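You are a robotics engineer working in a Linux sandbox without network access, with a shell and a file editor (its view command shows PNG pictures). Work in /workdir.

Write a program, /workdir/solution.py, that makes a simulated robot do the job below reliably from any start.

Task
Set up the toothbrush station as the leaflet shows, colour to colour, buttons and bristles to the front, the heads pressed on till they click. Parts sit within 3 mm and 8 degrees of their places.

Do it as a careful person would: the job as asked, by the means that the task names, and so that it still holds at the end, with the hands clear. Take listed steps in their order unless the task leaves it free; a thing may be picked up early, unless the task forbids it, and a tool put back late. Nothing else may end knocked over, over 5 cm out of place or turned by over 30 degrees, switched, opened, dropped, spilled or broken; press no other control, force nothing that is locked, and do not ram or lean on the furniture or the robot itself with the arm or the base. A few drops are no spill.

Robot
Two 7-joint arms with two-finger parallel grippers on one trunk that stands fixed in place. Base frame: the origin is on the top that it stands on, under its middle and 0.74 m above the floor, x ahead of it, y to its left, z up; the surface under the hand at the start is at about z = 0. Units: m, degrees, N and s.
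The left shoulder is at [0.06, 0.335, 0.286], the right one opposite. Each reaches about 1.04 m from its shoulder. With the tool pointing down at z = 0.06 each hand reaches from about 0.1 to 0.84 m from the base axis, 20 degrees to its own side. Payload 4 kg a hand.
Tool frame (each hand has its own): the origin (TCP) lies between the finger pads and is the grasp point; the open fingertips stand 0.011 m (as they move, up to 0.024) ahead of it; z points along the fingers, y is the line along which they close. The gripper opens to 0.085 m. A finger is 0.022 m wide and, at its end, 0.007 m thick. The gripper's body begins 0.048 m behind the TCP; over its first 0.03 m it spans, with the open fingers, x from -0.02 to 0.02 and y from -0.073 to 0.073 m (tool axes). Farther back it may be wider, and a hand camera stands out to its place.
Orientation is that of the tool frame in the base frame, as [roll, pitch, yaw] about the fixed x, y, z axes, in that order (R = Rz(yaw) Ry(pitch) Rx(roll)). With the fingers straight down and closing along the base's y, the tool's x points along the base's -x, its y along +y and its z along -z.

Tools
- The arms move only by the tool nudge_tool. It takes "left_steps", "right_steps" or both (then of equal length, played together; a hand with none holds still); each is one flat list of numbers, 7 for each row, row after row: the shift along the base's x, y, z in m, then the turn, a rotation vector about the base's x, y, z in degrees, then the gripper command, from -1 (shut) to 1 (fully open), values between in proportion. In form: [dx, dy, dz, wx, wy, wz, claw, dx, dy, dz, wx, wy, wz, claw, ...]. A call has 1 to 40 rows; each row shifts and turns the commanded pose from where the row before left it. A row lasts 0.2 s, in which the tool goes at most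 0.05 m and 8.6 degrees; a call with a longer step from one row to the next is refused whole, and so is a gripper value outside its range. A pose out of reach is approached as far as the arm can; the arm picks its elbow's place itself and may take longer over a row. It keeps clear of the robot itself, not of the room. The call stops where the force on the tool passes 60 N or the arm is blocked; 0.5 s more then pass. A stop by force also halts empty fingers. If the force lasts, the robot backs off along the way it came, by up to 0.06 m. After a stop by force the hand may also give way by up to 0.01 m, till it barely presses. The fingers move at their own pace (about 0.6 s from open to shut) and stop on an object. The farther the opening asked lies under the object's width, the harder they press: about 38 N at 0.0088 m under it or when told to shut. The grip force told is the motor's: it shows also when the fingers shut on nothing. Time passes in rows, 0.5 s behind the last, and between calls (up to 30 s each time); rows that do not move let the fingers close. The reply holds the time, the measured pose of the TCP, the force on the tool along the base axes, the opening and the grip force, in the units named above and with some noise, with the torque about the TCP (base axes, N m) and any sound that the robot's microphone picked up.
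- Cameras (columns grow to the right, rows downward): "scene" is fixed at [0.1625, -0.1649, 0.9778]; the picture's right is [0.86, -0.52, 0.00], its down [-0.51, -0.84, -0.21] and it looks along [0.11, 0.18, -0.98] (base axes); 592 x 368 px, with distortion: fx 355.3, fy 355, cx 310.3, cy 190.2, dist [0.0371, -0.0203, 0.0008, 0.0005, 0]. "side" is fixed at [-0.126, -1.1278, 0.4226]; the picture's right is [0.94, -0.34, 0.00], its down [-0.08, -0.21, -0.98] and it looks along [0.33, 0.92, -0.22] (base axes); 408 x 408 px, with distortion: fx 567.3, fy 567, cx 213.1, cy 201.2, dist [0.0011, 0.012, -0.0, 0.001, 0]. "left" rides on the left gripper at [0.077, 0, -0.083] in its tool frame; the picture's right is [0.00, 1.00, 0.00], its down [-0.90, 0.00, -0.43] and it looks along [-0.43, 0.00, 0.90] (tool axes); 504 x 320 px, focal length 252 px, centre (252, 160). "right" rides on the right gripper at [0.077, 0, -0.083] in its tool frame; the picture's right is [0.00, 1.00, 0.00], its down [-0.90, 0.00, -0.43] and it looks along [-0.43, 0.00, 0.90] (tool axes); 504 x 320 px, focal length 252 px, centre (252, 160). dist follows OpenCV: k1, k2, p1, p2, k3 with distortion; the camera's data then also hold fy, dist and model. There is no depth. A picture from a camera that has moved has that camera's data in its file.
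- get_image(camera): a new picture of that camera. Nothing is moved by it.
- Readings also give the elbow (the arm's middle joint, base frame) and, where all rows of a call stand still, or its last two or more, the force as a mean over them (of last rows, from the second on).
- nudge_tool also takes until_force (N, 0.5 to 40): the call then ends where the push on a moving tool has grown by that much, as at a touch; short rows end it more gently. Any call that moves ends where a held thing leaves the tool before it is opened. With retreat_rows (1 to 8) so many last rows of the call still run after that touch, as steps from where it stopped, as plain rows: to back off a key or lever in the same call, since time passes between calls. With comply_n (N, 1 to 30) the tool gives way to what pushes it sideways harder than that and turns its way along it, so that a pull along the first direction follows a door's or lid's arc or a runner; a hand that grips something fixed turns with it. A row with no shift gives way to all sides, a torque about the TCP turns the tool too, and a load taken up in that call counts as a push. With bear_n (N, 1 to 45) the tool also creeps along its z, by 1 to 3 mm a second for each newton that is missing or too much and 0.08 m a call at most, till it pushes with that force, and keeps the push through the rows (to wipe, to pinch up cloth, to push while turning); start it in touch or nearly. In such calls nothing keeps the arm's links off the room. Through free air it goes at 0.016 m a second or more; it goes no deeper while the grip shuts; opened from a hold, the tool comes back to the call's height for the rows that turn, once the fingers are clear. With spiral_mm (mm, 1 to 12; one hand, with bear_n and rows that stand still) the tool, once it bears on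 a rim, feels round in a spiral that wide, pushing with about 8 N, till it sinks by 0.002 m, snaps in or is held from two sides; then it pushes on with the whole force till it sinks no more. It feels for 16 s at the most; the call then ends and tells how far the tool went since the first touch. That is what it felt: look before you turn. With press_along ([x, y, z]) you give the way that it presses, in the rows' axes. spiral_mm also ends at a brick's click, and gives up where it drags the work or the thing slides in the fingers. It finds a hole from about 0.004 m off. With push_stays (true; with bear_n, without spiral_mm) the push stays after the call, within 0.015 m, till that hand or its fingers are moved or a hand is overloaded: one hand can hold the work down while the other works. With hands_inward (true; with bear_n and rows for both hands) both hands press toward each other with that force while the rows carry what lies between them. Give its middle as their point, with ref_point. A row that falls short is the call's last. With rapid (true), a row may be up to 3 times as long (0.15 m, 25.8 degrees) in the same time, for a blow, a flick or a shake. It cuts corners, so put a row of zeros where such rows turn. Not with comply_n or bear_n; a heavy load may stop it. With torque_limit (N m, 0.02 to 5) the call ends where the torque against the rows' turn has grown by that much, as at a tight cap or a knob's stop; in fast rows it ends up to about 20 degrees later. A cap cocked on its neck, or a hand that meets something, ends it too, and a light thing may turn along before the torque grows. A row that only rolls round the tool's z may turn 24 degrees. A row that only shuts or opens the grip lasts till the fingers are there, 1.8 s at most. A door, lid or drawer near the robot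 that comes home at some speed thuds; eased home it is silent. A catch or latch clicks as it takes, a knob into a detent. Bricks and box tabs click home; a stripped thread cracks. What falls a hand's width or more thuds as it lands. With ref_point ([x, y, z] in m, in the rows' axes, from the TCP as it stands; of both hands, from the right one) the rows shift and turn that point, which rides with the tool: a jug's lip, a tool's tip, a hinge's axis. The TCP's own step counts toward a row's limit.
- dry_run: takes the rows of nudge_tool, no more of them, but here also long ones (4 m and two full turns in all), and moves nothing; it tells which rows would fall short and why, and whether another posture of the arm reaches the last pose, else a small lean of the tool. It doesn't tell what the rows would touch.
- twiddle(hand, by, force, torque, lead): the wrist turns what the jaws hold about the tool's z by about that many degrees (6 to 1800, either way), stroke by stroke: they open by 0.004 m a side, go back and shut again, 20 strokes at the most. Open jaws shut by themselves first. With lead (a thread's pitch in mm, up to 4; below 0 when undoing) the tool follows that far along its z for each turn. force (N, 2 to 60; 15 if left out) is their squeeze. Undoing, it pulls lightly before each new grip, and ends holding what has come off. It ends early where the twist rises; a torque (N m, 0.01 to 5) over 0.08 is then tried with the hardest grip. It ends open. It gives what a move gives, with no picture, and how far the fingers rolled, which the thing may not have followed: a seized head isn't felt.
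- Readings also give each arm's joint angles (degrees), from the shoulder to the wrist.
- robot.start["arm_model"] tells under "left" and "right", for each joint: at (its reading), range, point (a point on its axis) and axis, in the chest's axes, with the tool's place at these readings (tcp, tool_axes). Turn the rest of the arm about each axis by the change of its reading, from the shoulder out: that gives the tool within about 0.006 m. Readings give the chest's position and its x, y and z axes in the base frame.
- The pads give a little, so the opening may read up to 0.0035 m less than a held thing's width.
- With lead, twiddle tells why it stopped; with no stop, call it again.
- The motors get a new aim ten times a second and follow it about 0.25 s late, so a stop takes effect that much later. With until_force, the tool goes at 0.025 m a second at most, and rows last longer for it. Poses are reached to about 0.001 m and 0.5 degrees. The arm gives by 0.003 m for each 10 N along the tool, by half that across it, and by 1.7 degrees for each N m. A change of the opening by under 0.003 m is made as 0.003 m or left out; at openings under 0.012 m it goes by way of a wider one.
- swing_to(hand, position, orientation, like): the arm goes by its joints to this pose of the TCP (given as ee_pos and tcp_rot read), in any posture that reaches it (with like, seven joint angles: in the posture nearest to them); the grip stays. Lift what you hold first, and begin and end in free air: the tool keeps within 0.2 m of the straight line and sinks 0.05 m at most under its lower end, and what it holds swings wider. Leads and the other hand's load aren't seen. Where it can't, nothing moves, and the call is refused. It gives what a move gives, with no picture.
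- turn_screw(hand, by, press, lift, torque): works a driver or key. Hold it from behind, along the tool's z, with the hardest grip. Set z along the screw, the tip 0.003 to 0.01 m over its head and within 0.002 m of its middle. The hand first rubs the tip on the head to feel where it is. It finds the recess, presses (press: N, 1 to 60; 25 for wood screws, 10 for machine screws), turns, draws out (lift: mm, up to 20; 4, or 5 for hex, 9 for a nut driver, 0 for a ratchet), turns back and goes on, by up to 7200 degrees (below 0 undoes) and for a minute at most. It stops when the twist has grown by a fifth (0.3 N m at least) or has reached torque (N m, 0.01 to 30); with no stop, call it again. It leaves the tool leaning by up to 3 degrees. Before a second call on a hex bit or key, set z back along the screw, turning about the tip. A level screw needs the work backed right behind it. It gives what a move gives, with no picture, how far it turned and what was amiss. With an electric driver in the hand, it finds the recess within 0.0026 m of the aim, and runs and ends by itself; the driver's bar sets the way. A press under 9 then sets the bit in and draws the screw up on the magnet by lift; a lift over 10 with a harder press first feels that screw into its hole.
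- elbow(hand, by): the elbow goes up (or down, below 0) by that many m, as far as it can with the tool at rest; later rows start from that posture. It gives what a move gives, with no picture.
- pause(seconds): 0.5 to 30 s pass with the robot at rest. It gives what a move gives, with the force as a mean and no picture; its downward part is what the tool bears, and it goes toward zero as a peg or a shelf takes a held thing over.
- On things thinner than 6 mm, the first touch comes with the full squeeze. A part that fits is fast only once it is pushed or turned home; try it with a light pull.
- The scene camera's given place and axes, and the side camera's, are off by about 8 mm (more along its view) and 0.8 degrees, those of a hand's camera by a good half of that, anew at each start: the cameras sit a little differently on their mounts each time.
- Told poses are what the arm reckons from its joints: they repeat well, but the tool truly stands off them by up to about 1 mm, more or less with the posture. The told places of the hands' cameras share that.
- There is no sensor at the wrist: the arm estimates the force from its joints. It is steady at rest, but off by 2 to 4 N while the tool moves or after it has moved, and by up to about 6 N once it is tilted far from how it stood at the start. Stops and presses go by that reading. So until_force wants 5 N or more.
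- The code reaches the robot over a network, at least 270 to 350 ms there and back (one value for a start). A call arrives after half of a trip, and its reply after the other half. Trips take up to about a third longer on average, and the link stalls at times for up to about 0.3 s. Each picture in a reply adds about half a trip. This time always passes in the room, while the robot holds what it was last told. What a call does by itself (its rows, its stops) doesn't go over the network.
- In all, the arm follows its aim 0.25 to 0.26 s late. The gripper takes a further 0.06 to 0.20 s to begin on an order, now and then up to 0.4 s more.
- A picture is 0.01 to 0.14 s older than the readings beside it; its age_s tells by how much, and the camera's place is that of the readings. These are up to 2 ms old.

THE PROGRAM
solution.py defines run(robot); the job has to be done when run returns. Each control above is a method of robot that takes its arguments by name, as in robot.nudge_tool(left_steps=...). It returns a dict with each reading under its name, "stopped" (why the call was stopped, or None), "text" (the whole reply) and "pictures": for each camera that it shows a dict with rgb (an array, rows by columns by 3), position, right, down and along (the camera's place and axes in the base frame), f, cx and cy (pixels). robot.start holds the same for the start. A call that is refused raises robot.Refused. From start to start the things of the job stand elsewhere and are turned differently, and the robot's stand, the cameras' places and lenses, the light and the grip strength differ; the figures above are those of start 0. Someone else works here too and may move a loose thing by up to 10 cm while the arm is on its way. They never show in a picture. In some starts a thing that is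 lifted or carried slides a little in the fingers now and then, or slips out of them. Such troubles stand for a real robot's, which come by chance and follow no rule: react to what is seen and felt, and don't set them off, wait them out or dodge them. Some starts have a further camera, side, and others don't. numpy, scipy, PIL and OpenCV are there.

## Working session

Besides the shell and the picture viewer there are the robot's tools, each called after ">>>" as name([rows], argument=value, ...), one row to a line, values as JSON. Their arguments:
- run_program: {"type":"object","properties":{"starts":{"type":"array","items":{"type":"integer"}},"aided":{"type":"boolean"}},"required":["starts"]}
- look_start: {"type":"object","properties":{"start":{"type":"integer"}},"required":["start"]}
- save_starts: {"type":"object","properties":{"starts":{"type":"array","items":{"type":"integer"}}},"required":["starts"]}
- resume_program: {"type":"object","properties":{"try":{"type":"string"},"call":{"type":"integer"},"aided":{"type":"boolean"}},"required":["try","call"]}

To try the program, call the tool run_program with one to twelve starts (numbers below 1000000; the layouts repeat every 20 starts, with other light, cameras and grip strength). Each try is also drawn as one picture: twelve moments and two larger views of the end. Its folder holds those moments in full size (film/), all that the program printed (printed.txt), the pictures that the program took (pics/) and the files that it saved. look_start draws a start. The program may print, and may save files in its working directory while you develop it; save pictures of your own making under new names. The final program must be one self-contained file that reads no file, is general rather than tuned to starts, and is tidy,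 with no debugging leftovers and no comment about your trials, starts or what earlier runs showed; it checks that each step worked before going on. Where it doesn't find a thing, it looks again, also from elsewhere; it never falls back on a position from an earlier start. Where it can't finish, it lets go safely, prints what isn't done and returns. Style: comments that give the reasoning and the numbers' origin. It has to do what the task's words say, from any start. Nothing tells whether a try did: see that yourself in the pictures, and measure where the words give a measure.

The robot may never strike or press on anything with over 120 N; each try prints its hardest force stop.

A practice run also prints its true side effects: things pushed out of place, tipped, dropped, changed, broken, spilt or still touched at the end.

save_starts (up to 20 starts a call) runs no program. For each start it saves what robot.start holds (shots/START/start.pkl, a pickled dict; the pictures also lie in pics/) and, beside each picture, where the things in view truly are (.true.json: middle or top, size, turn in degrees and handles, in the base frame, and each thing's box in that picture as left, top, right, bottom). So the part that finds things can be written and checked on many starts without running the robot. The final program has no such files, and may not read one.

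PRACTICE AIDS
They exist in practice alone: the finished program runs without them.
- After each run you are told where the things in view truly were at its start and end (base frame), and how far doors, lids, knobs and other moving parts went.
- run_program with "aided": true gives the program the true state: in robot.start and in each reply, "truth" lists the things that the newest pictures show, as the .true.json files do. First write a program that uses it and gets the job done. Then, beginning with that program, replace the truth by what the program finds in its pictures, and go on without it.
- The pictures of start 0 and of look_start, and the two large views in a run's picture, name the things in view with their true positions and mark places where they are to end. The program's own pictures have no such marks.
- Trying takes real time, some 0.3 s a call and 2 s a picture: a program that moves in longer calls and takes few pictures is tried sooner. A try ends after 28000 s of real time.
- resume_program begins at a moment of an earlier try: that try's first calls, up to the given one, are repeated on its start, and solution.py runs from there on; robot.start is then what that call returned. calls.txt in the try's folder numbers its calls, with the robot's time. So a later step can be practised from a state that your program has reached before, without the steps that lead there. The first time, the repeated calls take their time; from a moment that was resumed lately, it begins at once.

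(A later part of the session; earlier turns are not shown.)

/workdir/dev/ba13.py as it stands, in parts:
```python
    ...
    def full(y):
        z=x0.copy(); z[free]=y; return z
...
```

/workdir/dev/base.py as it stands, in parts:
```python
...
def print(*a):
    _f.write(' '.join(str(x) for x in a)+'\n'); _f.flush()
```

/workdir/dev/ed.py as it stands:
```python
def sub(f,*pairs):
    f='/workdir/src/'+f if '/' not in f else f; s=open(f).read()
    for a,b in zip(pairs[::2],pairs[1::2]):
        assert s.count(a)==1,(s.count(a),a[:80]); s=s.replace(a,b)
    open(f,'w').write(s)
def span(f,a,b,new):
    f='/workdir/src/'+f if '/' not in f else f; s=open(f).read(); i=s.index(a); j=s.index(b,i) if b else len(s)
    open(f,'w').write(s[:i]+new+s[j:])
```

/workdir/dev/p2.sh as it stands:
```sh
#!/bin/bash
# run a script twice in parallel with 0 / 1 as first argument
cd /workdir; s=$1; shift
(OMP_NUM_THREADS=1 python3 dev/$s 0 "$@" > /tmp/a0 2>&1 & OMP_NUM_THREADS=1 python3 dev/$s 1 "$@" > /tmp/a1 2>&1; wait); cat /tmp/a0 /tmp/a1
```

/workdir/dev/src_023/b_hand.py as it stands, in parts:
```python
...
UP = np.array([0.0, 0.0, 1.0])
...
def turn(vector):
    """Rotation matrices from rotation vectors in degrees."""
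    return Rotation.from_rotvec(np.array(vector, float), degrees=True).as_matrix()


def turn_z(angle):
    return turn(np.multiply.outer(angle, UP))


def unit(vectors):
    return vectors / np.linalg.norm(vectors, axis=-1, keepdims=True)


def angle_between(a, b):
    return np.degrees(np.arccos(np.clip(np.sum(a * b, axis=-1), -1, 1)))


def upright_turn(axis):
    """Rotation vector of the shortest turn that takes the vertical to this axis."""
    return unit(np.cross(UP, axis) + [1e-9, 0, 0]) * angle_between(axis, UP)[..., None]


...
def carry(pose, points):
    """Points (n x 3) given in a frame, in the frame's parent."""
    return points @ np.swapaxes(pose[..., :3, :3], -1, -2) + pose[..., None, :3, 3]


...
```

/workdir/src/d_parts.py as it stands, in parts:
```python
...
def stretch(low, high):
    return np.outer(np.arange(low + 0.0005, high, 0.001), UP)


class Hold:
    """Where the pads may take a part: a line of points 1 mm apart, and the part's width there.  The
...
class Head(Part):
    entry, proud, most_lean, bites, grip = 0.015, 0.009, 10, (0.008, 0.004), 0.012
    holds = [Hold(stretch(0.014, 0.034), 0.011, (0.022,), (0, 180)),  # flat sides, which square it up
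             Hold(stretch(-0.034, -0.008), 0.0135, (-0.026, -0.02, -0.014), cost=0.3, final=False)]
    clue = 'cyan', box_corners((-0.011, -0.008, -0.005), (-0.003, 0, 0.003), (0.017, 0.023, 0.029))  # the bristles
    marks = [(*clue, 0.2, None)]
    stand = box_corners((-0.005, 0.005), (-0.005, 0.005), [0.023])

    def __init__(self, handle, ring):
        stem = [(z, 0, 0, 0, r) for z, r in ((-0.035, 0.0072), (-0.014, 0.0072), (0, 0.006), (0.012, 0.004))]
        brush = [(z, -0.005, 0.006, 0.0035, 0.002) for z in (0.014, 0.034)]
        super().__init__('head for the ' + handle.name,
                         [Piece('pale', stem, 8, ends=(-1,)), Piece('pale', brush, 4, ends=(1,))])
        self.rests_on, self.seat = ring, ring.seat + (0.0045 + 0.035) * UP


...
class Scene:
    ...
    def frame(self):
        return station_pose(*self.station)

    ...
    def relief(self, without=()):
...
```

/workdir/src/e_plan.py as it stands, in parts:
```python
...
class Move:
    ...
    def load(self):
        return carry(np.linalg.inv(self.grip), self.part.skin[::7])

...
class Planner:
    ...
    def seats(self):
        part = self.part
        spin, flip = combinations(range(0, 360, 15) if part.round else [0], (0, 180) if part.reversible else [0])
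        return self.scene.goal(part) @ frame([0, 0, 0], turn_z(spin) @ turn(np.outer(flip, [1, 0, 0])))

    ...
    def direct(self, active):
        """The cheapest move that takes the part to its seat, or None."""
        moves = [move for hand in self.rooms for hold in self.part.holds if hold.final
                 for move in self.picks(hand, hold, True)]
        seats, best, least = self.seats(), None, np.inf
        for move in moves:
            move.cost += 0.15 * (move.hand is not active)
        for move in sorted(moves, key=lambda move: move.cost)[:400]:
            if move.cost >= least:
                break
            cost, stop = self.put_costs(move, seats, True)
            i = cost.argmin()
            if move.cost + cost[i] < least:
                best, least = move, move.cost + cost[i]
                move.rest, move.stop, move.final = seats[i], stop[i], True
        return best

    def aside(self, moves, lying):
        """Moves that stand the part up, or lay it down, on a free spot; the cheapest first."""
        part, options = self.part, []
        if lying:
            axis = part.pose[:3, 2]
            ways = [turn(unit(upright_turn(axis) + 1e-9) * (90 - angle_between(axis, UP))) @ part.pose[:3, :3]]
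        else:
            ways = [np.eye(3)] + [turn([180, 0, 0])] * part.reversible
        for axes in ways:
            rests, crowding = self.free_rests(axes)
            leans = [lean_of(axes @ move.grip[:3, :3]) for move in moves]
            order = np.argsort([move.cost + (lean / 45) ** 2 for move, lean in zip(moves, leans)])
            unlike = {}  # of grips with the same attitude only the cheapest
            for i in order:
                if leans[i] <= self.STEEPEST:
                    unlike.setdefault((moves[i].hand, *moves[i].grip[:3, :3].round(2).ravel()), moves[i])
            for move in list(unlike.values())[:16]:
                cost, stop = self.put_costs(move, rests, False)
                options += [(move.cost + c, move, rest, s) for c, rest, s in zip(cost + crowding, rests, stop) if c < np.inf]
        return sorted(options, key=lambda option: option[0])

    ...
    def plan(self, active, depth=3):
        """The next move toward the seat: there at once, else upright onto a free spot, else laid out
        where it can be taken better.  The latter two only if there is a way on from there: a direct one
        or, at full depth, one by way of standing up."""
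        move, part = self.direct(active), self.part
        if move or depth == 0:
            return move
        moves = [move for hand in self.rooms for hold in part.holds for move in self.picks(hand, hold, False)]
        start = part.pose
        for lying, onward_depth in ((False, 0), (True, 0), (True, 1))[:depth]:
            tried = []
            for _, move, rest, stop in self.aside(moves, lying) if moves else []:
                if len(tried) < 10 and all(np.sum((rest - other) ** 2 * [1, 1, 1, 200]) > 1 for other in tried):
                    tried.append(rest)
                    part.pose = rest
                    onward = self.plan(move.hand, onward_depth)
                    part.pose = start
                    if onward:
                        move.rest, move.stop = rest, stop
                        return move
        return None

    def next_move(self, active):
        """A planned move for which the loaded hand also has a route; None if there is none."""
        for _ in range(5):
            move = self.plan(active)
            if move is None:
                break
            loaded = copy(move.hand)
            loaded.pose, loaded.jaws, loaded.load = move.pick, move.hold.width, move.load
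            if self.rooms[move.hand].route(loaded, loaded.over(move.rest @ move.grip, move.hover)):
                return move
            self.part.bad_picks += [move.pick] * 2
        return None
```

>>> run_program(starts=[55,259], aided=true)

```text
start 55: the program ran to its end; ended at 1598 s after 613 calls; force stops 0; side effects: none; picture: runs/030_start55/film.png
truly, at the start (base frame, m): blue brush handle middle [0.42, 0.14, 0.084], turned -90.0 degrees; blue brush ring middle [0.216, 0.347, 0.005], turned 117.0 degrees; orange brush handle middle [0.42, 0.27, 0.084], turned -90.0 degrees; orange brush ring middle [0.236, 0.237, 0.014], turned -105.0 degrees; pink brush handle middle [0.42, 0.205, 0.084], turned -90.0 degrees; pink brush ring middle [0.221, 0.277, 0.014], turned 43.0 degrees; sand timer middle [0.248, 0.004, 0.047], turned -44.0 degrees; sonic brush head middle [0.412, -0.185, 0.044], turned -90.0 degrees; sonic brush head middle [0.412, -0.245, 0.044], turned -90.0 degrees; sonic brush head middle [0.412, -0.305, 0.044], turned -90.0 degrees; toothbrush leaflet middle [0.626, 0.019, 0.133], turned -87.0 degrees; toothbrush station middle [0.35, -0.02, 0.021], turned -90.0 degrees; green work board middle [0.36, -0.02, 0.012], turned -90.0 degrees
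truly, at the end (base frame, m): blue brush handle middle [0.42, 0.14, 0.084], turned -90.0 degrees; blue brush ring middle [0.216, 0.347, 0.005], turned 117.0 degrees; orange brush handle middle [0.42, 0.27, 0.084], turned -90.0 degrees; orange brush ring middle [0.236, 0.237, 0.014], turned -105.0 degrees; pink brush handle middle [0.42, 0.205, 0.084], turned -90.0 degrees; pink brush ring middle [0.221, 0.277, 0.014], turned 43.0 degrees; sand timer middle [0.248, 0.004, 0.047], turned -44.0 degrees; sonic brush head middle [0.451, -0.121, 0.017], turned -175.0 degrees; sonic brush head middle [0.456, -0.017, 0.044], turned 139.0 degrees; sonic brush head middle [0.301, -0.194, 0.015], turned -140.0 degrees
The station is set up.

start 259: the program ran to its end; ended at 1160 s after 474 calls; force stops 0; side effects: none; picture: runs/030_start259/film.png
truly, at the start (base frame, m): blue brush handle middle [0.42, 0.14, 0.084], turned -90.0 degrees; blue brush ring middle [0.275, 0.364, 0.005], turned 93.0 degrees; orange brush handle middle [0.42, 0.27, 0.084], turned -90.0 degrees; orange brush ring middle [0.195, 0.119, 0.005], turned -50.0 degrees; pink brush handle middle [0.42, 0.205, 0.084], turned -90.0 degrees; pink brush ring middle [0.206, 0.048, 0.009], turned 96.0 degrees; sand timer middle [0.195, -0.142, 0.038], turned -174.0 degrees; sonic brush head middle [0.412, -0.185, 0.044], turned -90.0 degrees; sonic brush head middle [0.412, -0.245, 0.044], turned -90.0 degrees; sonic brush head middle [0.412, -0.305, 0.044], turned -90.0 degrees; toothbrush leaflet middle [0.638, 0.072, 0.133], turned -88.0 degrees; toothbrush station middle [0.35, -0.02, 0.021], turned -90.0 degrees; green work board middle [0.36, -0.02, 0.012], turned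 -90.0 degrees
truly, at the end (base frame, m): blue brush handle middle [0.42, 0.14, 0.084], turned -90.0 degrees; blue brush ring middle [0.275, 0.364, 0.005], turned 93.0 degrees; orange brush handle middle [0.42, 0.27, 0.084], turned -90.0 degrees; orange brush ring middle [0.195, 0.119, 0.005], turned -50.0 degrees; pink brush handle middle [0.42, 0.205, 0.084], turned -90.0 degrees; pink brush ring middle [0.206, 0.048, 0.009], turned 96.0 degrees; sand timer middle [0.195, -0.142, 0.038], turned -174.0 degrees; sonic brush head middle [0.529, -0.288, 0.008], turned -173.0 degrees; sonic brush head middle [0.419, -0.138, 0.044], turned -98.0 degrees; sonic brush head middle [0.325, -0.22, 0.017], turned -39.0 degrees
The station is set up.
```

```bash
cd /workdir; for r in 030_start55 030_start259; do echo == $r; grep -v 'heard: thud\|slipped out\|hold0 final\| first [pob]' runs/$r/log.txt | sed 's/ handle//; s/ true / T/' | cut -c1-140 | head -90; done
```

```text
== 030_start55
36|84s bearings True [ 0.35042577 -0.02019059  0.12652311] [4.5 4.4 -3.6 1.2 2.3 -6.8][209 195 180] [-0.3 -1.8 5.7 4.7 1.9 -2.7][191 226 246
36|84s   first HEAD pink [416 -186 44] t0 y-4 err[0.4 -0.6 -0.0] Tt0 y-90.0
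36|84s   first HEAD orange [416 -245 44] t0 y1 err[0.5 -0.3 0.0] Tt0 y-90.0
36|84s   first HEAD blue [417 -306 44] t0 y-1 err[1.0 -1.1 -0.0] Tt0 y-90.0
36|84s   first sand timer [248 4 47] t0 err[0.2 -0.5 0.0] Tt0 y-44.0
49|146s find HEAD pink r [415 -186 44] t0 y0 err[-0.8 -1.3 0.0] Tt0 y-90.0 c0.85 v2.0
50|152s ! unwind right [-139 1 -130 97 0 83 9]
57|172s grasp w10.8 F41 [415 -185 44] t0 y0 err[-0.6 -0.2 0.0] Tt0 y-90.0
60|178s ! TEST DROP HEAD pink [362 -134 200]
63|185s ! unwind right [-136 0 -127 97 -0 84 10]
72|208s ! search HEAD pink [334 -174 16] t92 y-28 err[-0.2 -1.1 0.7] Tt91 y-17.0
80|225s find HEAD pink r [334 -173 16] t92 y-28 err[0.1 -0.0 0.7] Tt91 y-17.0 c0.95 v2.0
80|225s plan r hold1 ASIDE [326 -271 16] t90 lean 13>15 yaw 242 cost 0.4 stop 0
85|243s grasp w13.7 F38 [334 -173 16] t92 y-28 err[-0.4 0.1 0.7] Tt91 y-22.0
96|267s find HEAD pink r [327 -272 16] t92 y2 err[-0.6 -0.8 0.7] Tt91 y13.0 c0.92 v2.0
96|267s plan r hold1 ASIDE [451 -120 44] t0 lean 47>45 yaw 92 cost 2.0 stop 0
101|283s grasp w13.7 F35 [328 -271 16] t92 y2 err[0.2 0.0 -0.3] Tt91 y9.0
114|319s find HEAD pink r [451 -122 44] t0 y9 err[-1.0 -1.3 -0.0] Tt0 y-83.0 c0.79 v2.0
114|319s ! PROBE upright after 2
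120|333s find HEAD orange r [415 -246 44] t0 y4 err[-0.4 -1.0 -0.0] Tt0 y-90.0 c0.80 v2.0
125|347s grasp w11.2 F41 [415 -245 44] t0 y4 err[-0.5 -0.5 -0.0] Tt0 y-87.0
128|354s ! TEST DROP HEAD orange [402 -278 200]
136|368s ! search HEAD orange [374 -302 20] t83 y24 err[-0.5 -0.4 -0.1] Tt84 y-67.0
143|382s find HEAD orange r [375 -302 20] t83 y23 err[0.2 -0.4 -0.1] Tt84 y-67.0 c0.83 v1.6
143|382s plan r hold0 ASIDE [351 -246 22] t90 lean 12>5 yaw 203 cost 0.2 stop 0
148|399s grasp w11.2 F40 [374 -302 20] t83 y23 err[-0.3 0.3 -0.1] Tt83 y-67.0
158|422s find HEAD orange r [352 -243 20] t83 y84 err[0.5 -0.8 -0.1] Tt84 y-6.0 c0.90 v2.0
158|422s plan r hold0 ASIDE [351 -246 44] t0 lean 48>35 yaw 84 cost 1.5 stop 0
163|437s grasp w11.2 F41 [352 -244 20] t83 y84 err[-0.1 -0.9 -0.1] Tt83 y-6.0
174|463s find HEAD orange r [352 -245 44] t0 y86 err[1.2 -0.8 -0.0] Tt0 y-3.0 c0.83 v2.0
174|463s ! PROBE upright after 2
180|479s find HEAD blue r [415 -306 44] t0 y-1 err[-0.7 -1.1 -0.0] Tt0 y-90.0 c0.80 v2.0
185|492s grasp w11.2 F41 [415 -305 44] t0 y-1 err[-0.4 -0.3 -0.0] Tt1 y-90.0
188|499s ! TEST DROP HEAD blue [376 -206 200]
196|515s ! search HEAD blue [347 -195 20] t83 y-23 err[0.5 -1.2 -0.1] Tt84 y-113.0
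202|527s find HEAD blue r [347 -195 20] t83 y-23 err[0.3 -0.7 -0.1] Tt84 y-113.0 c0.95 v2.0
202|527s plan l hold0 ASIDE [301 -196 44] t0 lean 33>50 yaw 157 cost 0.7 stop 0
209|550s grasp w11.2 F41 [346 -194 20] t83 y-23 err[-0.1 -0.2 -0.1] Tt83 y-113.0
222|588s find HEAD blue r [303 -196 44] t0 y58 err[0.8 -1.0 0.0] Tt0 y-31.0 c0.81 v2.0
222|588s ! PROBE upright after 1
228|604s find HEAD pink r [451 -122 44] t0 y8 err[-1.3 -1.2 0.0] Tt0 y-83.0 c0.79 v2.0
234|621s grasp w11.2 F41 [451 -121 44] t0 y8 err[-1.0 -0.5 0.0] Tt0 y-83.0
237|627s ! TEST DROP HEAD pink [376 -152 199]
246|643s ! search HEAD pink [316 -164 16] t92 y59 err[0.4 -1.6 0.7] Tt91 y-133.0
253|658s find HEAD pink r [316 -163 16] t92 y59 err[0.1 -1.1 0.7] Tt91 y-133.0 c0.94 v2.0
253|658s plan r hold1 ASIDE [451 -95 16] t90 lean 8>10 yaw 149 cost 0.8 stop 0
259|676s grasp w14.0 F39 [316 -163 16] t92 y59 err[0.4 -1.7 0.7] Tt91 y-129.0
270|706s find HEAD pink r [452 -93 16] t92 y-1 err[-0.8 0.6 0.7] Tt91 y167.0 c0.90 v2.0
270|706s plan r hold1 ASIDE [451 -95 44] t0 lean 52>40 yaw 89 cost 2.6 stop 0
275|724s grasp w13.7 F36 [452 -94 16] t92 y-1 err[-0.4 -0.7 0.7] Tt91 y171.0
286|755s find HEAD pink r [451 -96 44] t0 y-13 err[-1.2 -1.0 -0.0] Tt0 y-97.0 c0.81 v2.0
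286|755s ! PROBE upright after 2
292|770s find HEAD orange r [352 -245 44] t0 y85 err[0.3 -0.3 -0.0] Tt0 y-3.0 c0.81 v1.8
297|783s grasp w11.2 F41 [351 -245 44] t0 y85 err[-0.1 -0.7 -0.0] Tt0 y-2.0
300|790s ! TEST DROP HEAD orange [313 -138 200]
308|805s ! search HEAD orange [349 -178 16] t92 y-173 err[1.5 -1.2 0.7] Tt91 y-5.0
316|823s find HEAD orange r [349 -178 16] t92 y-173 err[1.3 -1.2 0.7] Tt91 y-5.0 c0.91 v2.0
316|823s plan r hold1 ASIDE [351 -271 16] t90 lean 8>10 yaw 277 cost 0.4 stop 0
322|841s grasp w13.7 F35 [349 -178 16] t92 y-173 err[1.1 -1.6 0.7] Tt91 y-4.0
332|863s find HEAD orange r [351 -271 16] t92 y-173 err[0.9 -1.0 0.7] Tt91 y-5.0 c0.85 v2.0
332|863s plan r hold1 ASIDE [451 -20 44] t0 lean 47>45 yaw 97 cost 2.0 stop 0
338|885s grasp w13.3 F32 [352 -271 16] t92 y-173 err[0.8 -1.0 0.7] Tt91 y-3.0
351|922s find HEAD orange r [451 -22 44] t0 y-124 err[-0.2 -1.0 -0.0] Tt0 y143.0 c0.76 v2.0
351|922s ! PROBE upright after 2
358|943s find HEAD blue r [302 -196 44] t0 y58 err[0.5 -1.3 0.0] Tt0 y-31.0 c0.83 v2.0
363|956s grasp w11.2 F41 [302 -196 44] t0 y58 err[0.1 -0.3 0.0] Tt1 y-31.0
366|963s ! TEST DROP HEAD blue [340 -232 200]
374|978s ! search HEAD blue [295 -195 16] t92 y-95 err[-0.2 -0.8 0.7] Tt91 y-82.0
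380|992s find HEAD blue r [297 -195 16] t92 y-94 err[0.8 -0.3 0.7] Tt91 y-82.0 c0.92 v2.0
380|992s plan r hold1 ASIDE [301 -196 16] t90 lean 15>15 yaw 175 cost 0.5 stop 0
385|1009s grasp w13.7 F36 [296 -194 16] t92 y-94 err[0.2 2.2 0.7] Tt92 y-2.0
396|1034s find HEAD blue r [301 -196 16] t92 y-155 err[0.9 0.1 0.7] Tt91 y-143.0 c0.87 v2.0
396|1034s plan r hold1 ASIDE [301 -196 16] t90 lean 15>15 yaw 115 cost 0.5 stop 0
402|1054s grasp w12.2 F34 [301 -196 16] t92 y-155 err[2.4 0.3 -0.3] Tt90 y-154.0
403|1056s ! nudge_tool stopped in row 4 (right hand): the held thing left the tool; the commanded pose is now the measured one / STOP stoppe
403|1056s ! move failed right [0.31 -0.21 0.05 -7.89 12.97 115.19] [0.31 -0.21 0.05 -6.50 13.52 115.63] [32 34 7 123 -4 39 -87]
411|1071s ! search HEAD blue [298 -198 16] t92 y-153 err[0.7 -0.9 0.7] Tt91 y-141.0
418|1086s find HEAD blue r [298 -197 16] t92 y-153 err[0.7 0.4 0.7] Tt91 y-141.0 c0.88 v2.0
418|1086s plan r hold1 ASIDE [301 -196 16] t90 lean 15>15 yaw 116 cost 0.5 stop 0
424|1105s grasp w10.4 F33 [298 -197 16] t92 y-153 err[1.8 0.4 0.7] Tt90 y-156.0
435|1126s find HEAD blue r [298 -198 16] t92 y-152 err[1.1 -0.8 0.7] Tt91 y-140.0 c0.89 v2.0
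435|1126s plan r hold1 ASIDE [301 -196 16] t90 lean 15>15 yaw 118 cost 0.5 stop 0
442|1150s grasp w13.7 F34 [298 -198 16] t92 y-152 err[3.4 0.4 0.7] Tt91 y-132.0
453|1172s find HEAD blue r [300 -197 16] t92 y-151 err[0.8 0.1 0.7] Tt91 y-140.0 c0.88 v2.0
453|1172s plan r hold1 ASIDE [301 -196 16] t90 lean 15>15 yaw 118 cost 0.5 stop 0
459|1195s grasp w12.2 F31 [300 -196 16] t92 y-151 err[3.1 0.4 -0.3] Tt89 y-156.0
470|1219s find HEAD pink r [451 -96 44] t0 y-14 err[-1.4 -1.3 -0.0] Tt0 y-97.0 c0.82 v2.0
475|1235s grasp w11.2 F41 [452 -95 44] t0 y-14 err[0.1 -0.2 -0.0] Tt0 y-104.0
478|1242s ! TEST DROP HEAD pink [376 -194 200]
486|1257s ! search HEAD pink [337 -183 15] t95 y5 err[-0.0 -1.7 1.5] Tt94 y94.0
== 030_start259
2|3s ! tuck -0.068 > -0.128 
35|80s bearings True [ 0.34992282 -0.01982042  0.02428075] [-1.5 0.8 0.7 -0.5 -1.5 6.1][215 190 164] [8.3 -1.8 -5.1 2.4 5.8 1.0][229 213 193
35|80s   first HEAD pink [415 -185 44] t0 y-4 err[-0.6 0.1 0.0] Tt0 y-90.0
35|80s   first HEAD orange [415 -244 44] t0 y-1 err[-0.7 0.6 -0.0] Tt0 y-90.0
35|80s   first HEAD blue [415 -304 44] t0 y1 err[-0.6 0.8 0.0] Tt0 y-90.0
35|80s   first sand timer [195 -142 38] t0 err[-0.1 -0.2 -0.0] Tt0 y-174.0
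47|140s find HEAD pink r [415 -184 44] t0 y3 err[-0.4 0.4 -0.0] Tt0 y-90.0 c0.82 v2.0
48|147s ! unwind right [-136 0 -127 97 0 83 9]
56|169s grasp w11.2 F47 [416 -184 44] t0 y3 err[0.0 0.5 -0.0] Tt0 y-89.0
59|176s ! TEST DROP HEAD pink [393 -272 200]
67|190s ! search HEAD pink [347 -261 20] t83 y-11 err[-0.1 0.9 -0.1] Tt84 y-103.0
74|204s find HEAD pink r [347 -261 20] t83 y-12 err[0.0 1.3 -0.1] Tt84 y-103.0 c0.88 v2.0
74|204s plan r hold0 ASIDE [325 -194 22] t90 lean 17>10 yaw 168 cost 0.2 stop 0
79|220s grasp w11.2 F47 [348 -261 20] t83 y-12 err[0.2 -0.1 -0.1] Tt83 y-102.0
89|239s find HEAD pink r [327 -194 20] t83 y-11 err[0.4 0.7 -0.1] Tt84 y-102.0 c0.87 v2.0
89|239s plan l hold0 ASIDE [325 -194 44] t0 lean 28>55 yaw 169 cost 1.3 stop 0
96|259s grasp w11.2 F47 [327 -195 20] t83 y-11 err[0.1 0.2 -0.1] Tt84 y-102.0
101|278s ! unwind left [-131 0 -121 97 -0 83 10]
109|298s find HEAD pink r [325 -195 44] t0 y31 err[-1.0 -0.4 -0.0] Tt0 y-61.0 c0.79 v2.0
109|298s ! PROBE upright after 2
115|313s find HEAD orange r [414 -244 44] t0 y7 err[-1.1 0.4 -0.0] Tt0 y-90.0 c0.85 v2.0
120|326s grasp w11.2 F47 [414 -244 44] t0 y7 err[-2.0 0.4 -0.0] Tt1 y-81.0
123|333s ! TEST DROP HEAD orange [304 -251 200]
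132|349s ! search HEAD orange [305 -192 16] t92 y-151 err[-0.1 0.0 0.7] Tt91 y-139.0
138|363s find HEAD orange r [304 -190 16] t92 y-151 err[-1.2 1.4 0.7] Tt91 y-139.0 c0.87 v1.5
138|363s ! plan None
138|363s ! SETBACK there is no room for the fingers
145|380s find HEAD orange r [304 -192 16] t92 y-150 err[-0.5 -0.5 0.7] Tt91 y-139.0 c0.91 v1.3
145|380s ! plan None
145|380s ! SETBACK there is no room for the fingers
153|400s find HEAD orange r [304 -192 14] t92 y-149 err[-1.3 -0.0 -1.2] Tt91 y-139.0 c0.87 v1.6
153|400s ! plan None
153|400s ! SETBACK there is no room for the fingers
159|415s find HEAD orange r [304 -193 14] t92 y-149 err[-0.7 -1.0 -1.3] Tt91 y-139.0 c0.90 v1.7
159|415s ! plan None
159|415s ! SETBACK there is no room for the fingers
166|434s find HEAD orange r [304 -190 16] t92 y-150 err[-1.1 1.3 0.7] Tt91 y-139.0 c0.89 v1.6
166|434s ! plan None
166|434s ! SETBACK there is no room for the fingers
172|447s find HEAD blue r [415 -304 44] t0 y-5 err[-0.7 0.9 0.0] Tt0 y-90.0 c0.82 v2.0
178|463s grasp w10.9 F47 [415 -304 44] t0 y-5 err[-0.5 -0.2 0.0] Tt0 y-95.0
181|469s ! TEST DROP HEAD blue [419 -290 200]
189|483s ! search HEAD blue [419 -292 44] t0 y-5 err[-1.5 0.3 0.0] Tt0 y-93.0
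195|495s find HEAD blue r [419 -292 44] t0 y-3 err[-1.6 0.2 0.0] Tt0 y-93.0 c0.76 v2.0
195|495s ! PROBE upright after 0
202|513s find HEAD pink r [325 -194 44] t0 y31 err[-0.7 0.1 -0.0] Tt0 y-61.0 c0.74 v1.5
207|527s grasp w11.2 F47 [325 -194 44] t0 y31 err[-1.0 0.2 -0.0] Tt0 y-61.0
210|534s ! TEST DROP HEAD pink [429 -217 200]
219|549s ! search HEAD pink [439 -216 44] t0 y52 err[-1.0 -0.5 0.0] Tt0 y-45.0
225|561s find HEAD pink r [440 -216 44] t0 y46 err[-0.8 -0.7 -0.0] Tt0 y-45.0 c0.81 v2.0
225|561s ! PROBE upright after 0
231|575s find HEAD orange r [304 -191 16] t92 y-150 err[-0.5 0.4 0.7] Tt91 y-139.0 c0.85 v2.0
238|593s find HEAD orange r [305 -191 16] t92 y-150 err[-0.1 0.6 0.7] Tt91 y-139.0 c0.92 v2.0
238|593s plan r hold1 ASIDE [300 -244 16] t90 lean 15>15 yaw 119 cost 0.5 stop 0
245|616s grasp w9.9 F27 [305 -192 16] t92 y-150 err[0.7 1.1 -0.3] Tt90 y-153.0
247|620s ! nudge_tool stopped in row 4 (right hand): the held thing left the tool; the commanded pose is now the measured one / STOP stopped
255|635s ! search HEAD orange [303 -245 16] t92 y-149 err[-0.1 0.1 0.7] Tt91 y-138.0
261|647s find HEAD orange r [302 -244 16] t92 y-149 err[-0.5 1.0 0.7] Tt91 y-138.0 c0.92 v2.0
261|647s plan r hold1 ASIDE [450 -144 44] t0 lean 37>55 yaw 301 cost 2.0 stop 0
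266|661s grasp w13.5 F38 [303 -243 16] t92 y-149 err[-0.4 1.4 0.7] Tt91 y-138.0
277|694s find HEAD orange r [449 -146 44] t0 y7 err[-1.4 0.2 -0.0] Tt0 y-85.0 c0.72 v2.0
277|694s ! PROBE upright after 2
283|709s find HEAD blue r [419 -292 44] t0 y-3 err[-1.8 0.4 0.0] Tt0 y-93.0 c0.74 v2.0
288|723s grasp w10.9 F47 [419 -292 44] t0 y-3 err[-1.0 0.4 0.0] Tt1 y-93.0
291|730s ! TEST DROP HEAD blue [315 -197 200]
299|744s ! search HEAD blue [264 -213 15] t95 y-4 err[0.2 1.2 1.5] Tt94 y85.0
305|757s find HEAD blue r [265 -213 15] t95 y-5 err[1.2 1.0 1.5] Tt94 y85.0 c0.94 v2.0
305|757s plan r hold1 ASIDE [300 -219 16] t90 lean 15>16 yaw 174 cost 0.5 stop 0
311|774s grasp w13.5 F41 [265 -213 15] t95 y-5 err[1.6 0.9 1.5] Tt94 y85.0
322|798s find HEAD blue r [298 -217 15] t95 y-65 err[0.3 0.4 1.5] Tt94 y25.0 c0.89 v2.0
322|798s plan r hold1 ASIDE [300 -219 16] t90 lean 15>16 yaw 294 cost 0.5 stop 0
327|814s grasp w13.5 F44 [298 -216 15] t95 y-65 err[-0.4 1.6 0.5] Tt95 y24.0
338|835s find HEAD blue r [299 -220 15] t95 y-66 err[-0.7 0.7 1.5] Tt94 y24.0 c0.86 v2.0
338|835s plan r hold1 ASIDE [300 -219 16] t90 lean 15>16 yaw 113 cost 0.5 stop 0
343|851s grasp w13.3 F44 [300 -221 15] t95 y-66 err[0.7 0.6 1.5] Tt94 y22.0
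354|873s find HEAD blue r [299 -218 15] t95 y-67 err[-0.3 1.4 1.5] Tt94 y23.0 c0.87 v2.0
354|873s plan r hold1 ASIDE [300 -219 16] t90 lean 15>16 yaw 111 cost 0.5 stop 0
361|896s grasp w13.3 F40 [299 -219 15] t95 y-67 err[0.8 0.2 1.5] Tt94 y20.0
372|916s find HEAD blue r [299 -218 15] t95 y-69 err[-0.6 0.5 1.5] Tt94 y21.0 c0.90 v2.0
372|916s plan r hold0 ASIDE [325 -219 16] t90 lean 10>5 yaw 291 cost 0.4 stop 0
377|931s grasp w11.2 F47 [299 -217 15] t95 y-69 err[-0.6 1.2 0.5] Tt94 y21.0
388|958s find HEAD pink r [440 -216 44] t0 y46 err[-0.8 -0.6 -0.0] Tt0 y-45.0 c0.75 v1.8
394|971s grasp w11.2 F47 [439 -216 44] t0 y46 err[-1.0 -0.5 -0.0] Tt0 y-45.0
397|977s ! TEST DROP HEAD pink [449 -255 200]
406|993s ! search HEAD pink [529 -288 6] t95 y96 err[-0.1 0.0 1.5] Tt94 y-173.0
412|1007s find HEAD pink r [526 -287 7] t92 y-175 err[0.1 1.2 -1.3] Tt94 y-173.0 c0.77 v2.0
412|1007s ! plan None
412|1007s ! SETBACK there is no room for the fingers
420|1028s find HEAD pink r [527 -288 6] t95 y99 err[-1.6 -0.5 1.5] Tt94 y-173.0 c0.64 v2.0
420|1028s ! plan None
```

```bash
cd /workdir; python3 - <<'E'
import json,glob,numpy as np
for n in range(20):
    T={}
    for f in glob.glob(f'shots/{n}/pics/*.true.json'):
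        for t in json.load(open(f))['things']: T[t['name']]=t
    L,S=T['toothbrush leaflet'],T['toothbrush station']
    print(n,np.round(np.array(L['centre'])-S['centre'],3)[:2],L['size'],L['yaw'],L.get('tilt'),L.get('foot_top_z'))
E
grep -n "leaflet" src/*.py | cut -c1-160; ls runs/030_start259/pics/*.png | tail -12
```

```text
0 [0.28  0.099] [0.42, 0.193, 0.265] -87.0 0 [0.0, 0.265]
1 [0.281 0.066] [0.42, 0.193, 0.265] -86.0 0 [0.0, 0.265]
2 [0.276 0.029] [0.42, 0.193, 0.265] -88.0 0 [0.0, 0.265]
3 [ 0.284 -0.006] [0.42, 0.193, 0.265] -90.0 0 [0.0, 0.265]
4 [ 0.266 -0.01 ] [0.42, 0.193, 0.265] -89.0 0 [0.0, 0.265]
5 [0.271 0.036] [0.42, 0.193, 0.265] -91.0 0 [0.0, 0.265]
6 [ 0.268 -0.067] [0.42, 0.193, 0.265] -91.0 0 [0.0, 0.265]
7 [ 0.286 -0.002] [0.42, 0.193, 0.265] -89.0 0 [0.0, 0.265]
8 [ 0.273 -0.021] [0.42, 0.193, 0.265] -92.0 0 [0.0, 0.265]
9 [ 0.277 -0.081] [0.42, 0.193, 0.265] -94.0 0 [0.0, 0.265]
10 [ 0.279 -0.101] [0.42, 0.193, 0.265] -89.0 0 [0.0, 0.265]
11 [ 0.281 -0.04 ] [0.42, 0.193, 0.265] -90.0 0 [0.0, 0.265]
12 [ 0.281 -0.096] [0.42, 0.193, 0.265] -89.0 0 [0.0, 0.265]
13 [ 0.295 -0.026] [0.42, 0.193, 0.265] -91.0 0 [0.0, 0.265]
14 [0.296 0.008] [0.42, 0.193, 0.265] -91.0 0 [0.0, 0.265]
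15 [0.276 0.039] [0.42, 0.193, 0.265] -87.0 0 [0.0, 0.265]
16 [ 0.266 -0.025] [0.42, 0.193, 0.265] -90.0 0 [0.0, 0.265]
17 [ 0.281 -0.085] [0.42, 0.193, 0.265] -87.0 0 [0.0, 0.265]
18 [0.276 0.011] [0.42, 0.193, 0.265] -88.0 0 [0.0, 0.265]
19 [0.288 0.092] [0.42, 0.193, 0.265] -88.0 0 [0.0, 0.265]
src/d_parts.py:226:        self.leaflet, self.wall = None, None  # x of the leaflet's foot, y of the wall on the left
src/d_parts.py:234:            # The leaflet's foot stands at least 15 mm behind the board, the wall 0.26 m beside it.
src/d_parts.py:235:            self.board, self.leaflet, self.wall = station_pose(*station), station[0] + 0.165, station[1] + 0.59
src/d_parts.py:258:        leaflet = np.clip((x - self.leaflet) * 1.9, 0, 0.275)  # 0.265 m high, leaning back by 30 degrees
src/d_parts.py:259:        relief.heights += np.outer(leaflet, abs(y - self.board[1, 3]) < 0.34)
src/d_parts.py:260:        relief.heights[x > self.leaflet + 0.2] = relief.heights[:, y > self.wall] = TALL
src/d_parts.py:415:        its shaft.  That rules out its picture on the leaflet."""
src/f_job.py:388:        """The first in the leaflet's order that can be worked on, or None."""
runs/030_start259/pics/478_right.png
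runs/030_start259/pics/481_right.png
runs/030_start259/pics/486_right.png
runs/030_start259/pics/489_right.png
runs/030_start259/pics/494_right.png
runs/030_start259/pics/497_right.png
runs/030_start259/pics/501_right.png
runs/030_start259/pics/504_right.png
runs/030_start259/pics/514_right.png
runs/030_start259/pics/518_right.png
runs/030_start259/pics/521_right.png
runs/030_start259/pics/524_right.png
```

```bash
cd /workdir; python3 - <<'E'
exec(open('dev/ed.py').read())
sub('d_parts.py',"Hold(stretch(-0.034, -0.008), 0.0135, (-0.026, -0.02, -0.014), cost=0.3, final=False)]",
"Hold(stretch(-0.035, -0.016), 0.0135, (-0.028, -0.023, -0.018), cost=0.3, final=False)]  # below its taper",
"""        leaflet = np.clip((x - self.leaflet) * 1.9, 0, 0.275)  # 0.265 m high, leaning back by 30 degrees
        relief.heights += np.outer(leaflet, abs(y - self.board[1, 3]) < 0.34)
""","""        foot = np.full(len(y), self.leaflet)
        for part in self.parts:  # where a part has rolled beyond that, the leaflet stands farther back
            if part.pose is not None and part.pose[2, 3] < 0.02:
                beyond = carry(part.pose, part.hull)[:, 0].max() + 0.004
                foot = np.maximum(foot, beyond * (abs(y - part.pose[1, 3]) < 0.1))
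        leaflet = np.clip((x[:, None] - foot) * 1.9, 0, 0.275)  # 0.265 m high, leaning back by 30 degrees
        relief.heights += leaflet * (abs(y - self.board[1, 3]) < 0.34)
""")
sub('e_plan.py',"""            axis = part.pose[:3, 2]
            ways = [turn(unit(upright_turn(axis) + 1e-9) * (90 - angle_between(axis, UP))) @ part.pose[:3, :3]]
""","""            axis, lack = upright_turn(part.pose[:3, 2]), 90 - angle_between(part.pose[:3, 2], UP)
            ways = [turn(unit(axis + 1e-9) * lack * (abs(lack) > 10)) @ part.pose[:3, :3]]
""")
span('e_plan.py',"        start = part.pose\n        for lying","    def next_move",'''        start = part.pose
        for lying, onward_depth in ((False, 0), (True, 0), (True, 1))[:depth]:
            tried, options = [start], []
            for cost, move, rest, stop in self.aside(moves, lying) if moves else []:
                if len(tried) > 10 or len(options) > 2 * (depth == 3):
                    break
                if all(np.sum((rest - other) ** 2 * [1, 1, 1, 200]) > 1 for other in tried):
                    tried.append(rest)
                    part.pose = rest
                    onward = self.plan(move.hand, onward_depth)
                    part.pose = start
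                    options += [(cost + onward.cost, move, rest, stop)] if onward else []
            if options:  # a costly way on is one that a small error in putting down would bar
                cost, move, rest, stop = min(options, key=lambda option: option[0])
                move.cost, move.rest, move.stop = cost, rest, stop
                return move
        return None

''')
sub('e_plan.py',"""                move.rest, move.stop, move.final = seats[i], stop[i], True
""","""                move.cost, move.rest, move.stop, move.final = least, seats[i], stop[i], True
""")
E
cat dev/t31.py; cat dev/t22.py
```

```text
# random drops: plans and routes
exec(open('/workdir/dev/t7.py').read().split("if __name__")[0])
seed=int(sys.argv[1]); N=int(sys.argv[2]); rng=np.random.default_rng(seed+int(sys.argv[3]) if len(sys.argv)>3 else seed); out=[]
def drop(sc,p):
    while True:
        R=turn_z(rng.uniform(0,360))
        lying=rng.random()<(0.25 if isinstance(p,Ring) else 0.9)
        if lying: R=R@turn([0,90,0])@turn_z(rng.choice([0,90,180,270]) if isinstance(p,Handle) else rng.choice([90,180,270,rng.uniform(0,360)]))
        S=sc.station; q=frame([rng.uniform(-.07,.09),rng.uniform(-.45,.42),0],R); q=raised(q,-sc.ground().gap(q,p.hull))
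        w=carry(q,p.skin); g=sc.ground().height(w)
        if sc.relief([p]).gap(q,p.skin)>-.0005 and np.ptp(g)<.002: return q
for i in range(N):
    n=int(rng.integers(20)); sc=layout(n); H=[Hand(Rb,'left'),Hand(Rb,'right')]; H[0].wall=sc.wall; k=int(rng.choice([3,4,9,9]))
    for p in sc.parts[:k]: p.pose=sc.goal(p)
    p=sc.parts[k]; p.pose=drop(sc,p); act=H[int(rng.integers(2))]; t0=time.time(); rec=dict(n=n,k=k,pose=p.pose.copy(),moves=[]); txt=[]
    for j in range(4):
        m=Planner(sc,H,p).next_move(act)
        if m is None: txt.append('NONE'); break
        act=h=m.hand; p.bad_picks=[]; h.pose=h.park; h.jaws=m.opening
        height=carry(p.pose,p.hull)[:,2].max()+.02-carry(m.pick,finger_points(m.opening))[:,2].min()
        a=Room(sc,h).route(h,h.over(m.pick,height))
        h.pose=m.pick; h.jaws=m.hold.width; h.load=carry(np.linalg.inv(m.grip),p.skin[::7])
        b=Room(sc,h,[p]).route(h,h.over(m.rest@m.grip,p.entry+.02 if m.final else m.stop+.012)); h.load=None
        txt.append(say(m,p)+(' NOROUTE1' if a is None else '')+(' NOROUTE2' if b is None else '')); p.pose=m.rest
        if a and b: rec['moves'].append(dict(hand=h.name,a=a+[m.pick],b=b+[raised(m.rest@m.grip,m.stop)],opening=m.opening,width=m.hold.width))
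        h.pose=h.park
        if m.final: break
    rec['txt']=txt; out.append(rec)
    print(n,p.name,rec['pose'][:3,3].round(3).tolist(),rec['pose'][:3,2].round(2),f'{time.time()-t0:.0f}s',' | '.join(txt),flush=True)
pickle.dump(out,open(f'/workdir/dev/back{seed}.pkl','wb'))
# random drops: plans and routes
exec(open('/workdir/dev/t7.py').read().split("if __name__")[0])
seed=int(sys.argv[1]); N=int(sys.argv[2]); rng=np.random.default_rng(seed+int(sys.argv[3]) if len(sys.argv)>3 else seed); out=[]
def drop(sc,p):
    while True:
        R=turn_z(rng.uniform(0,360))
        lying=rng.random()<(0.25 if isinstance(p,Ring) else 0.9)
        if lying: R=R@turn([0,90,0])@turn_z(rng.choice([0,90,180,270]) if isinstance(p,Handle) else rng.choice([90,180,270,rng.uniform(0,360)]))
        S=sc.station; q=frame([rng.uniform(.08,S[0]+.13),S[1]+rng.uniform(-.36,.36),0],R); q=raised(q,-sc.ground().gap(q,p.hull))
        w=carry(q,p.skin); g=sc.ground().height(w)
        if sc.relief([p]).gap(q,p.skin)>-.0005 and np.ptp(g)<.002: return q
for i in range(N):
    n=int(rng.integers(20)); sc=layout(n); H=[Hand(Rb,'left'),Hand(Rb,'right')]; H[0].wall=sc.wall; k=int(rng.choice([0,1,2,3,4,5,6,7,8,9,9,9]))
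    for p in sc.parts[:k]: p.pose=sc.goal(p)
    p=sc.parts[k]; p.pose=drop(sc,p); act=H[int(rng.integers(2))]; t0=time.time(); rec=dict(n=n,k=k,pose=p.pose.copy(),moves=[]); txt=[]
    for j in range(4):
        m=Planner(sc,H,p).next_move(act)
        if m is None: txt.append('NONE'); break
        act=h=m.hand; p.bad_picks=[]; h.pose=h.park; h.jaws=m.opening
        height=carry(p.pose,p.hull)[:,2].max()+.02-carry(m.pick,finger_points(m.opening))[:,2].min()
        a=Room(sc,h).route(h,h.over(m.pick,height))
        h.pose=m.pick; h.jaws=m.hold.width; h.load=carry(np.linalg.inv(m.grip),p.skin[::7])
        b=Room(sc,h,[p]).route(h,h.over(m.rest@m.grip,p.entry+.02 if m.final else m.stop+.012)); h.load=None
        txt.append(say(m,p)+(' NOROUTE1' if a is None else '')+(' NOROUTE2' if b is None else '')); p.pose=m.rest
        if a and b: rec['moves'].append(dict(hand=h.name,a=a+[m.pick],b=b+[raised(m.rest@m.grip,m.stop)],opening=m.opening,width=m.hold.width))
        h.pose=h.park
        if m.final: break
    rec['txt']=txt; out.append(rec)
    print(n,p.name,rec['pose'][:3,3].round(3).tolist(),rec['pose'][:3,2].round(2),f'{time.time()-t0:.0f}s',' | '.join(txt),flush=True)
pickle.dump(out,open(f'/workdir/dev/drops{seed}.pkl','wb'))
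```

```bash
cd /workdir; python3 - <<'E'
exec(open('dev/ed.py').read())
sub('/workdir/dev/t22.py',"; p.pose=m.rest\n","; p.pose=frame(m.rest[:3,3]+rng.normal(0,.002,3)*[1,1,0],turn_z(rng.normal(0,3))@m.rest[:3,:3])\n","for j in range(4)","for j in range(6)","rng.uniform(.08,S[0]+.13)","rng.uniform(.1,S[0]+.165)",
"        S=sc.station;","        if lying and isinstance(p,Head):\n            R=turn_z(rng.uniform(0,360))@[turn([0,92,0])@turn_z(90),turn([0,92,0])@turn_z(270),turn([0,83,0])@turn_z(180),turn([0,95,0])][rng.integers(4)]\n        S=sc.station;",
"[0,1,2,3,4,5,6,7,8,9,9,9]","[0,1,2,3,4,5,6,7,8,6,7,8,9,9]")
E
time dev/p2.sh t22.py 45 100 | cut -c1-220 > /tmp/t22.txt; grep -c . /tmp/t22.txt; grep 'NO' /tmp/t22.txt; echo; grep head /tmp/t22.txt | grep -v NO | sed 's/head for the [a-z]* handle/H/' | head -30
```

```text
90
11 blue ring [0.286, 0.153, 0.013] [0. 0. 1.] 1s NONE
12 head for the pink handle [0.329, -0.235, 0.015] [-0.94  0.34 -0.09] 4s NONE
9 head for the blue handle [0.128, 0.196, 0.007] [ 0.42  0.91 -0.03] 10s r1* 15/244>15/244 c6.0 | NONE
12 head for the pink handle [0.186, -0.239, 0.006] [-0.26 -0.96 -0.09] 0s NONE
0 head for the blue handle [0.191, -0.044, 0.016] [ 0.04 -1.   -0.03] 5s NONE
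0 head for the blue handle [0.261, 0.208, 0.016] [ 0.47  0.88 -0.03] 4s NONE
11 head for the pink handle [0.147, -0.251, 0.006] [ 0.46 -0.88 -0.09] 0s NONE
18 head for the orange handle [0.125, 0.072, 0.006] [-0.2  -0.97 -0.09] 5s NONE
9 head for the pink handle [0.352, -0.227, 0.015] [ 0.96 -0.26 -0.09] 4s NONE
0 head for the pink handle [0.218, -0.256, 0.016] [ 0.92 -0.39 -0.03] 0s NONE
4 blue ring [0.396, 0.284, 0.013] [0. 0. 1.] 1s NONE
6 head for the pink handle [0.418, -0.093, 0.016] [ 0.06 -1.   -0.03] 5s NONE
11 head for the blue handle [0.105, -0.199, 0.007] [-0.94 -0.33 -0.03] 4s NONE
16 head for the pink handle [0.304, -0.115, 0.016] [-0.97  0.24 -0.03] 5s NONE
4 head for the blue handle [0.239, 0.152, 0.016] [-0.07 -1.   -0.03] 4s NONE
2 head for the pink handle [0.167, 0.385, 0.007] [ 0.52  0.85 -0.03] 0s NONE
9 head for the orange handle [0.333, -0.368, 0.016] [ 0.93  0.36 -0.03] 3s NONE
18 head for the orange handle [0.331, -0.187, 0.068] [0. 0. 1.] 1s NONE
9 head for the blue handle [0.276, -0.354, 0.016] [ 0.44  0.9  -0.03] 3s NONE
12 head for the pink handle [0.318, 0.124, 0.016] [-0.4  -0.92 -0.03] 5s NONE
19 head for the pink handle [0.145, -0.036, 0.007] [-0.65  0.76 -0.03] 5s NONE
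14 head for the blue handle [0.126, -0.168, 0.006] [ 0.99  0.12 -0.09] 5s NONE
14 head for the orange handle [0.426, -0.052, 0.015] [ 0.22  0.97 -0.09] 0s NONE
2 head for the pink handle [0.273, -0.23, 0.016] [ 0.85 -0.53 -0.03] 4s NONE
12 head for the blue handle [0.29, -0.127, 0.016] [ 0.9  -0.44 -0.03] 0s NONE
7 head for the pink handle [0.14, 0.274, 0.007] [-1.    0.01 -0.03] 9s l1* 33/180>33/60 c7.3 | NONE
9 head for the orange handle [0.177, -0.405, 0.007] [-0.03  1.   -0.03] 3s NONE
2 head for the orange handle [0.227, -0.143, 0.016] [-0.07 -1.   -0.03] 5s NONE

15 H [0.308, 0.175, 0.044] [0. 0. 1.] 1s l0 0/13>0/180 c0.5
9 H [0.36, -0.371, 0.02] [-0.76  0.63  0.12] 6s r0* 7/140>7/290 c3.4 | r0* 48/112>35/90 c2.5 | r0 0/265>0/180 c0.1
8 H [0.318, -0.273, 0.02] [-0.86 -0.49  0.12] 6s r0* 12/210>12/90 c3.7 | r0* 43/273>40/300 c2.5 | r0 0/114>0/180 c0.1
12 H [0.253, 0.2, 0.044] [0. 0. 1.] 0s l0 10/149>10/180 c0.3
5 H [0.204, -0.256, 0.044] [0. 0. 1.] 2s r1* 30/149>30/105 c2.4 | r0 10/244>10/180 c0.5
17 H [0.395, -0.013, 0.044] [0. 0. 1.] 0s l0 0/115>0/180 c0.1
3 H [0.242, 0.296, 0.044] [0. 0. 1.] 2s l1* 25/136>25/90 c2.6 | r0 10/417>10/180 c1.0
14 H [0.242, 0.021, 0.044] [0. 0. 1.] 0s r0 5/164>5/180 c0.0
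12 H [0.448, -0.105, 0.02] [0.95 0.27 0.12] 5s l0* 13/16>13/46 c3.2 | l0* 33/44>50/210 c2.4 | r0 0/210>0/180 c0.2
14 H [0.309, 0.205, 0.044] [0. 0. 1.] 0s l0 5/73>5/180 c0.4
5 H [0.411, 0.234, 0.035] [0. 0. 1.] 0s l0 0/129>0/0 c0.4
12 H [0.267, -0.317, 0.015] [-0.78 -0.62 -0.09] 5s r1* 16/221>16/341 c6.1 | r1* 45/163>50/90 c4.9 | r0 0/89>0/180 c0.2
13 H [0.482, -0.061, 0.044] [0. 0. 1.] 0s r0 0/276>0/180 c0.2
15 H [0.131, -0.368, 0.035] [0. 0. 1.] 1s r1* 40/115>40/165 c3.6 | r0 10/121>10/180 c0.4
2 H [0.304, 0.199, 0.016] [ 0.61 -0.79 -0.03] 1s l1* 42/128>50/270 c5.3 | l0 5/183>5/0 c0.4
2 H [0.293, 0.331, 0.016] [ 0.89  0.46 -0.03] 5s l1* 17/208>17/148 c6.4 | l1* 42/148>50/30 c4.9 | l0 0/119>0/180 c0.1
9 H [0.296, 0.152, 0.02] [ 0.42 -0.9   0.12] 1s r0* 23/295>60/150 c3.1 | r0 0/153>0/180 c0.0
9 H [0.291, -0.291, 0.02] [-0.54 -0.83  0.12] 5s r0* 17/237>17/267 c3.2 | r0* 48/88>35/90 c2.5 | r0 0/266>0/180 c0.1
real	2m46.951s
user	4m23.580s
sys	0m10.445s
```

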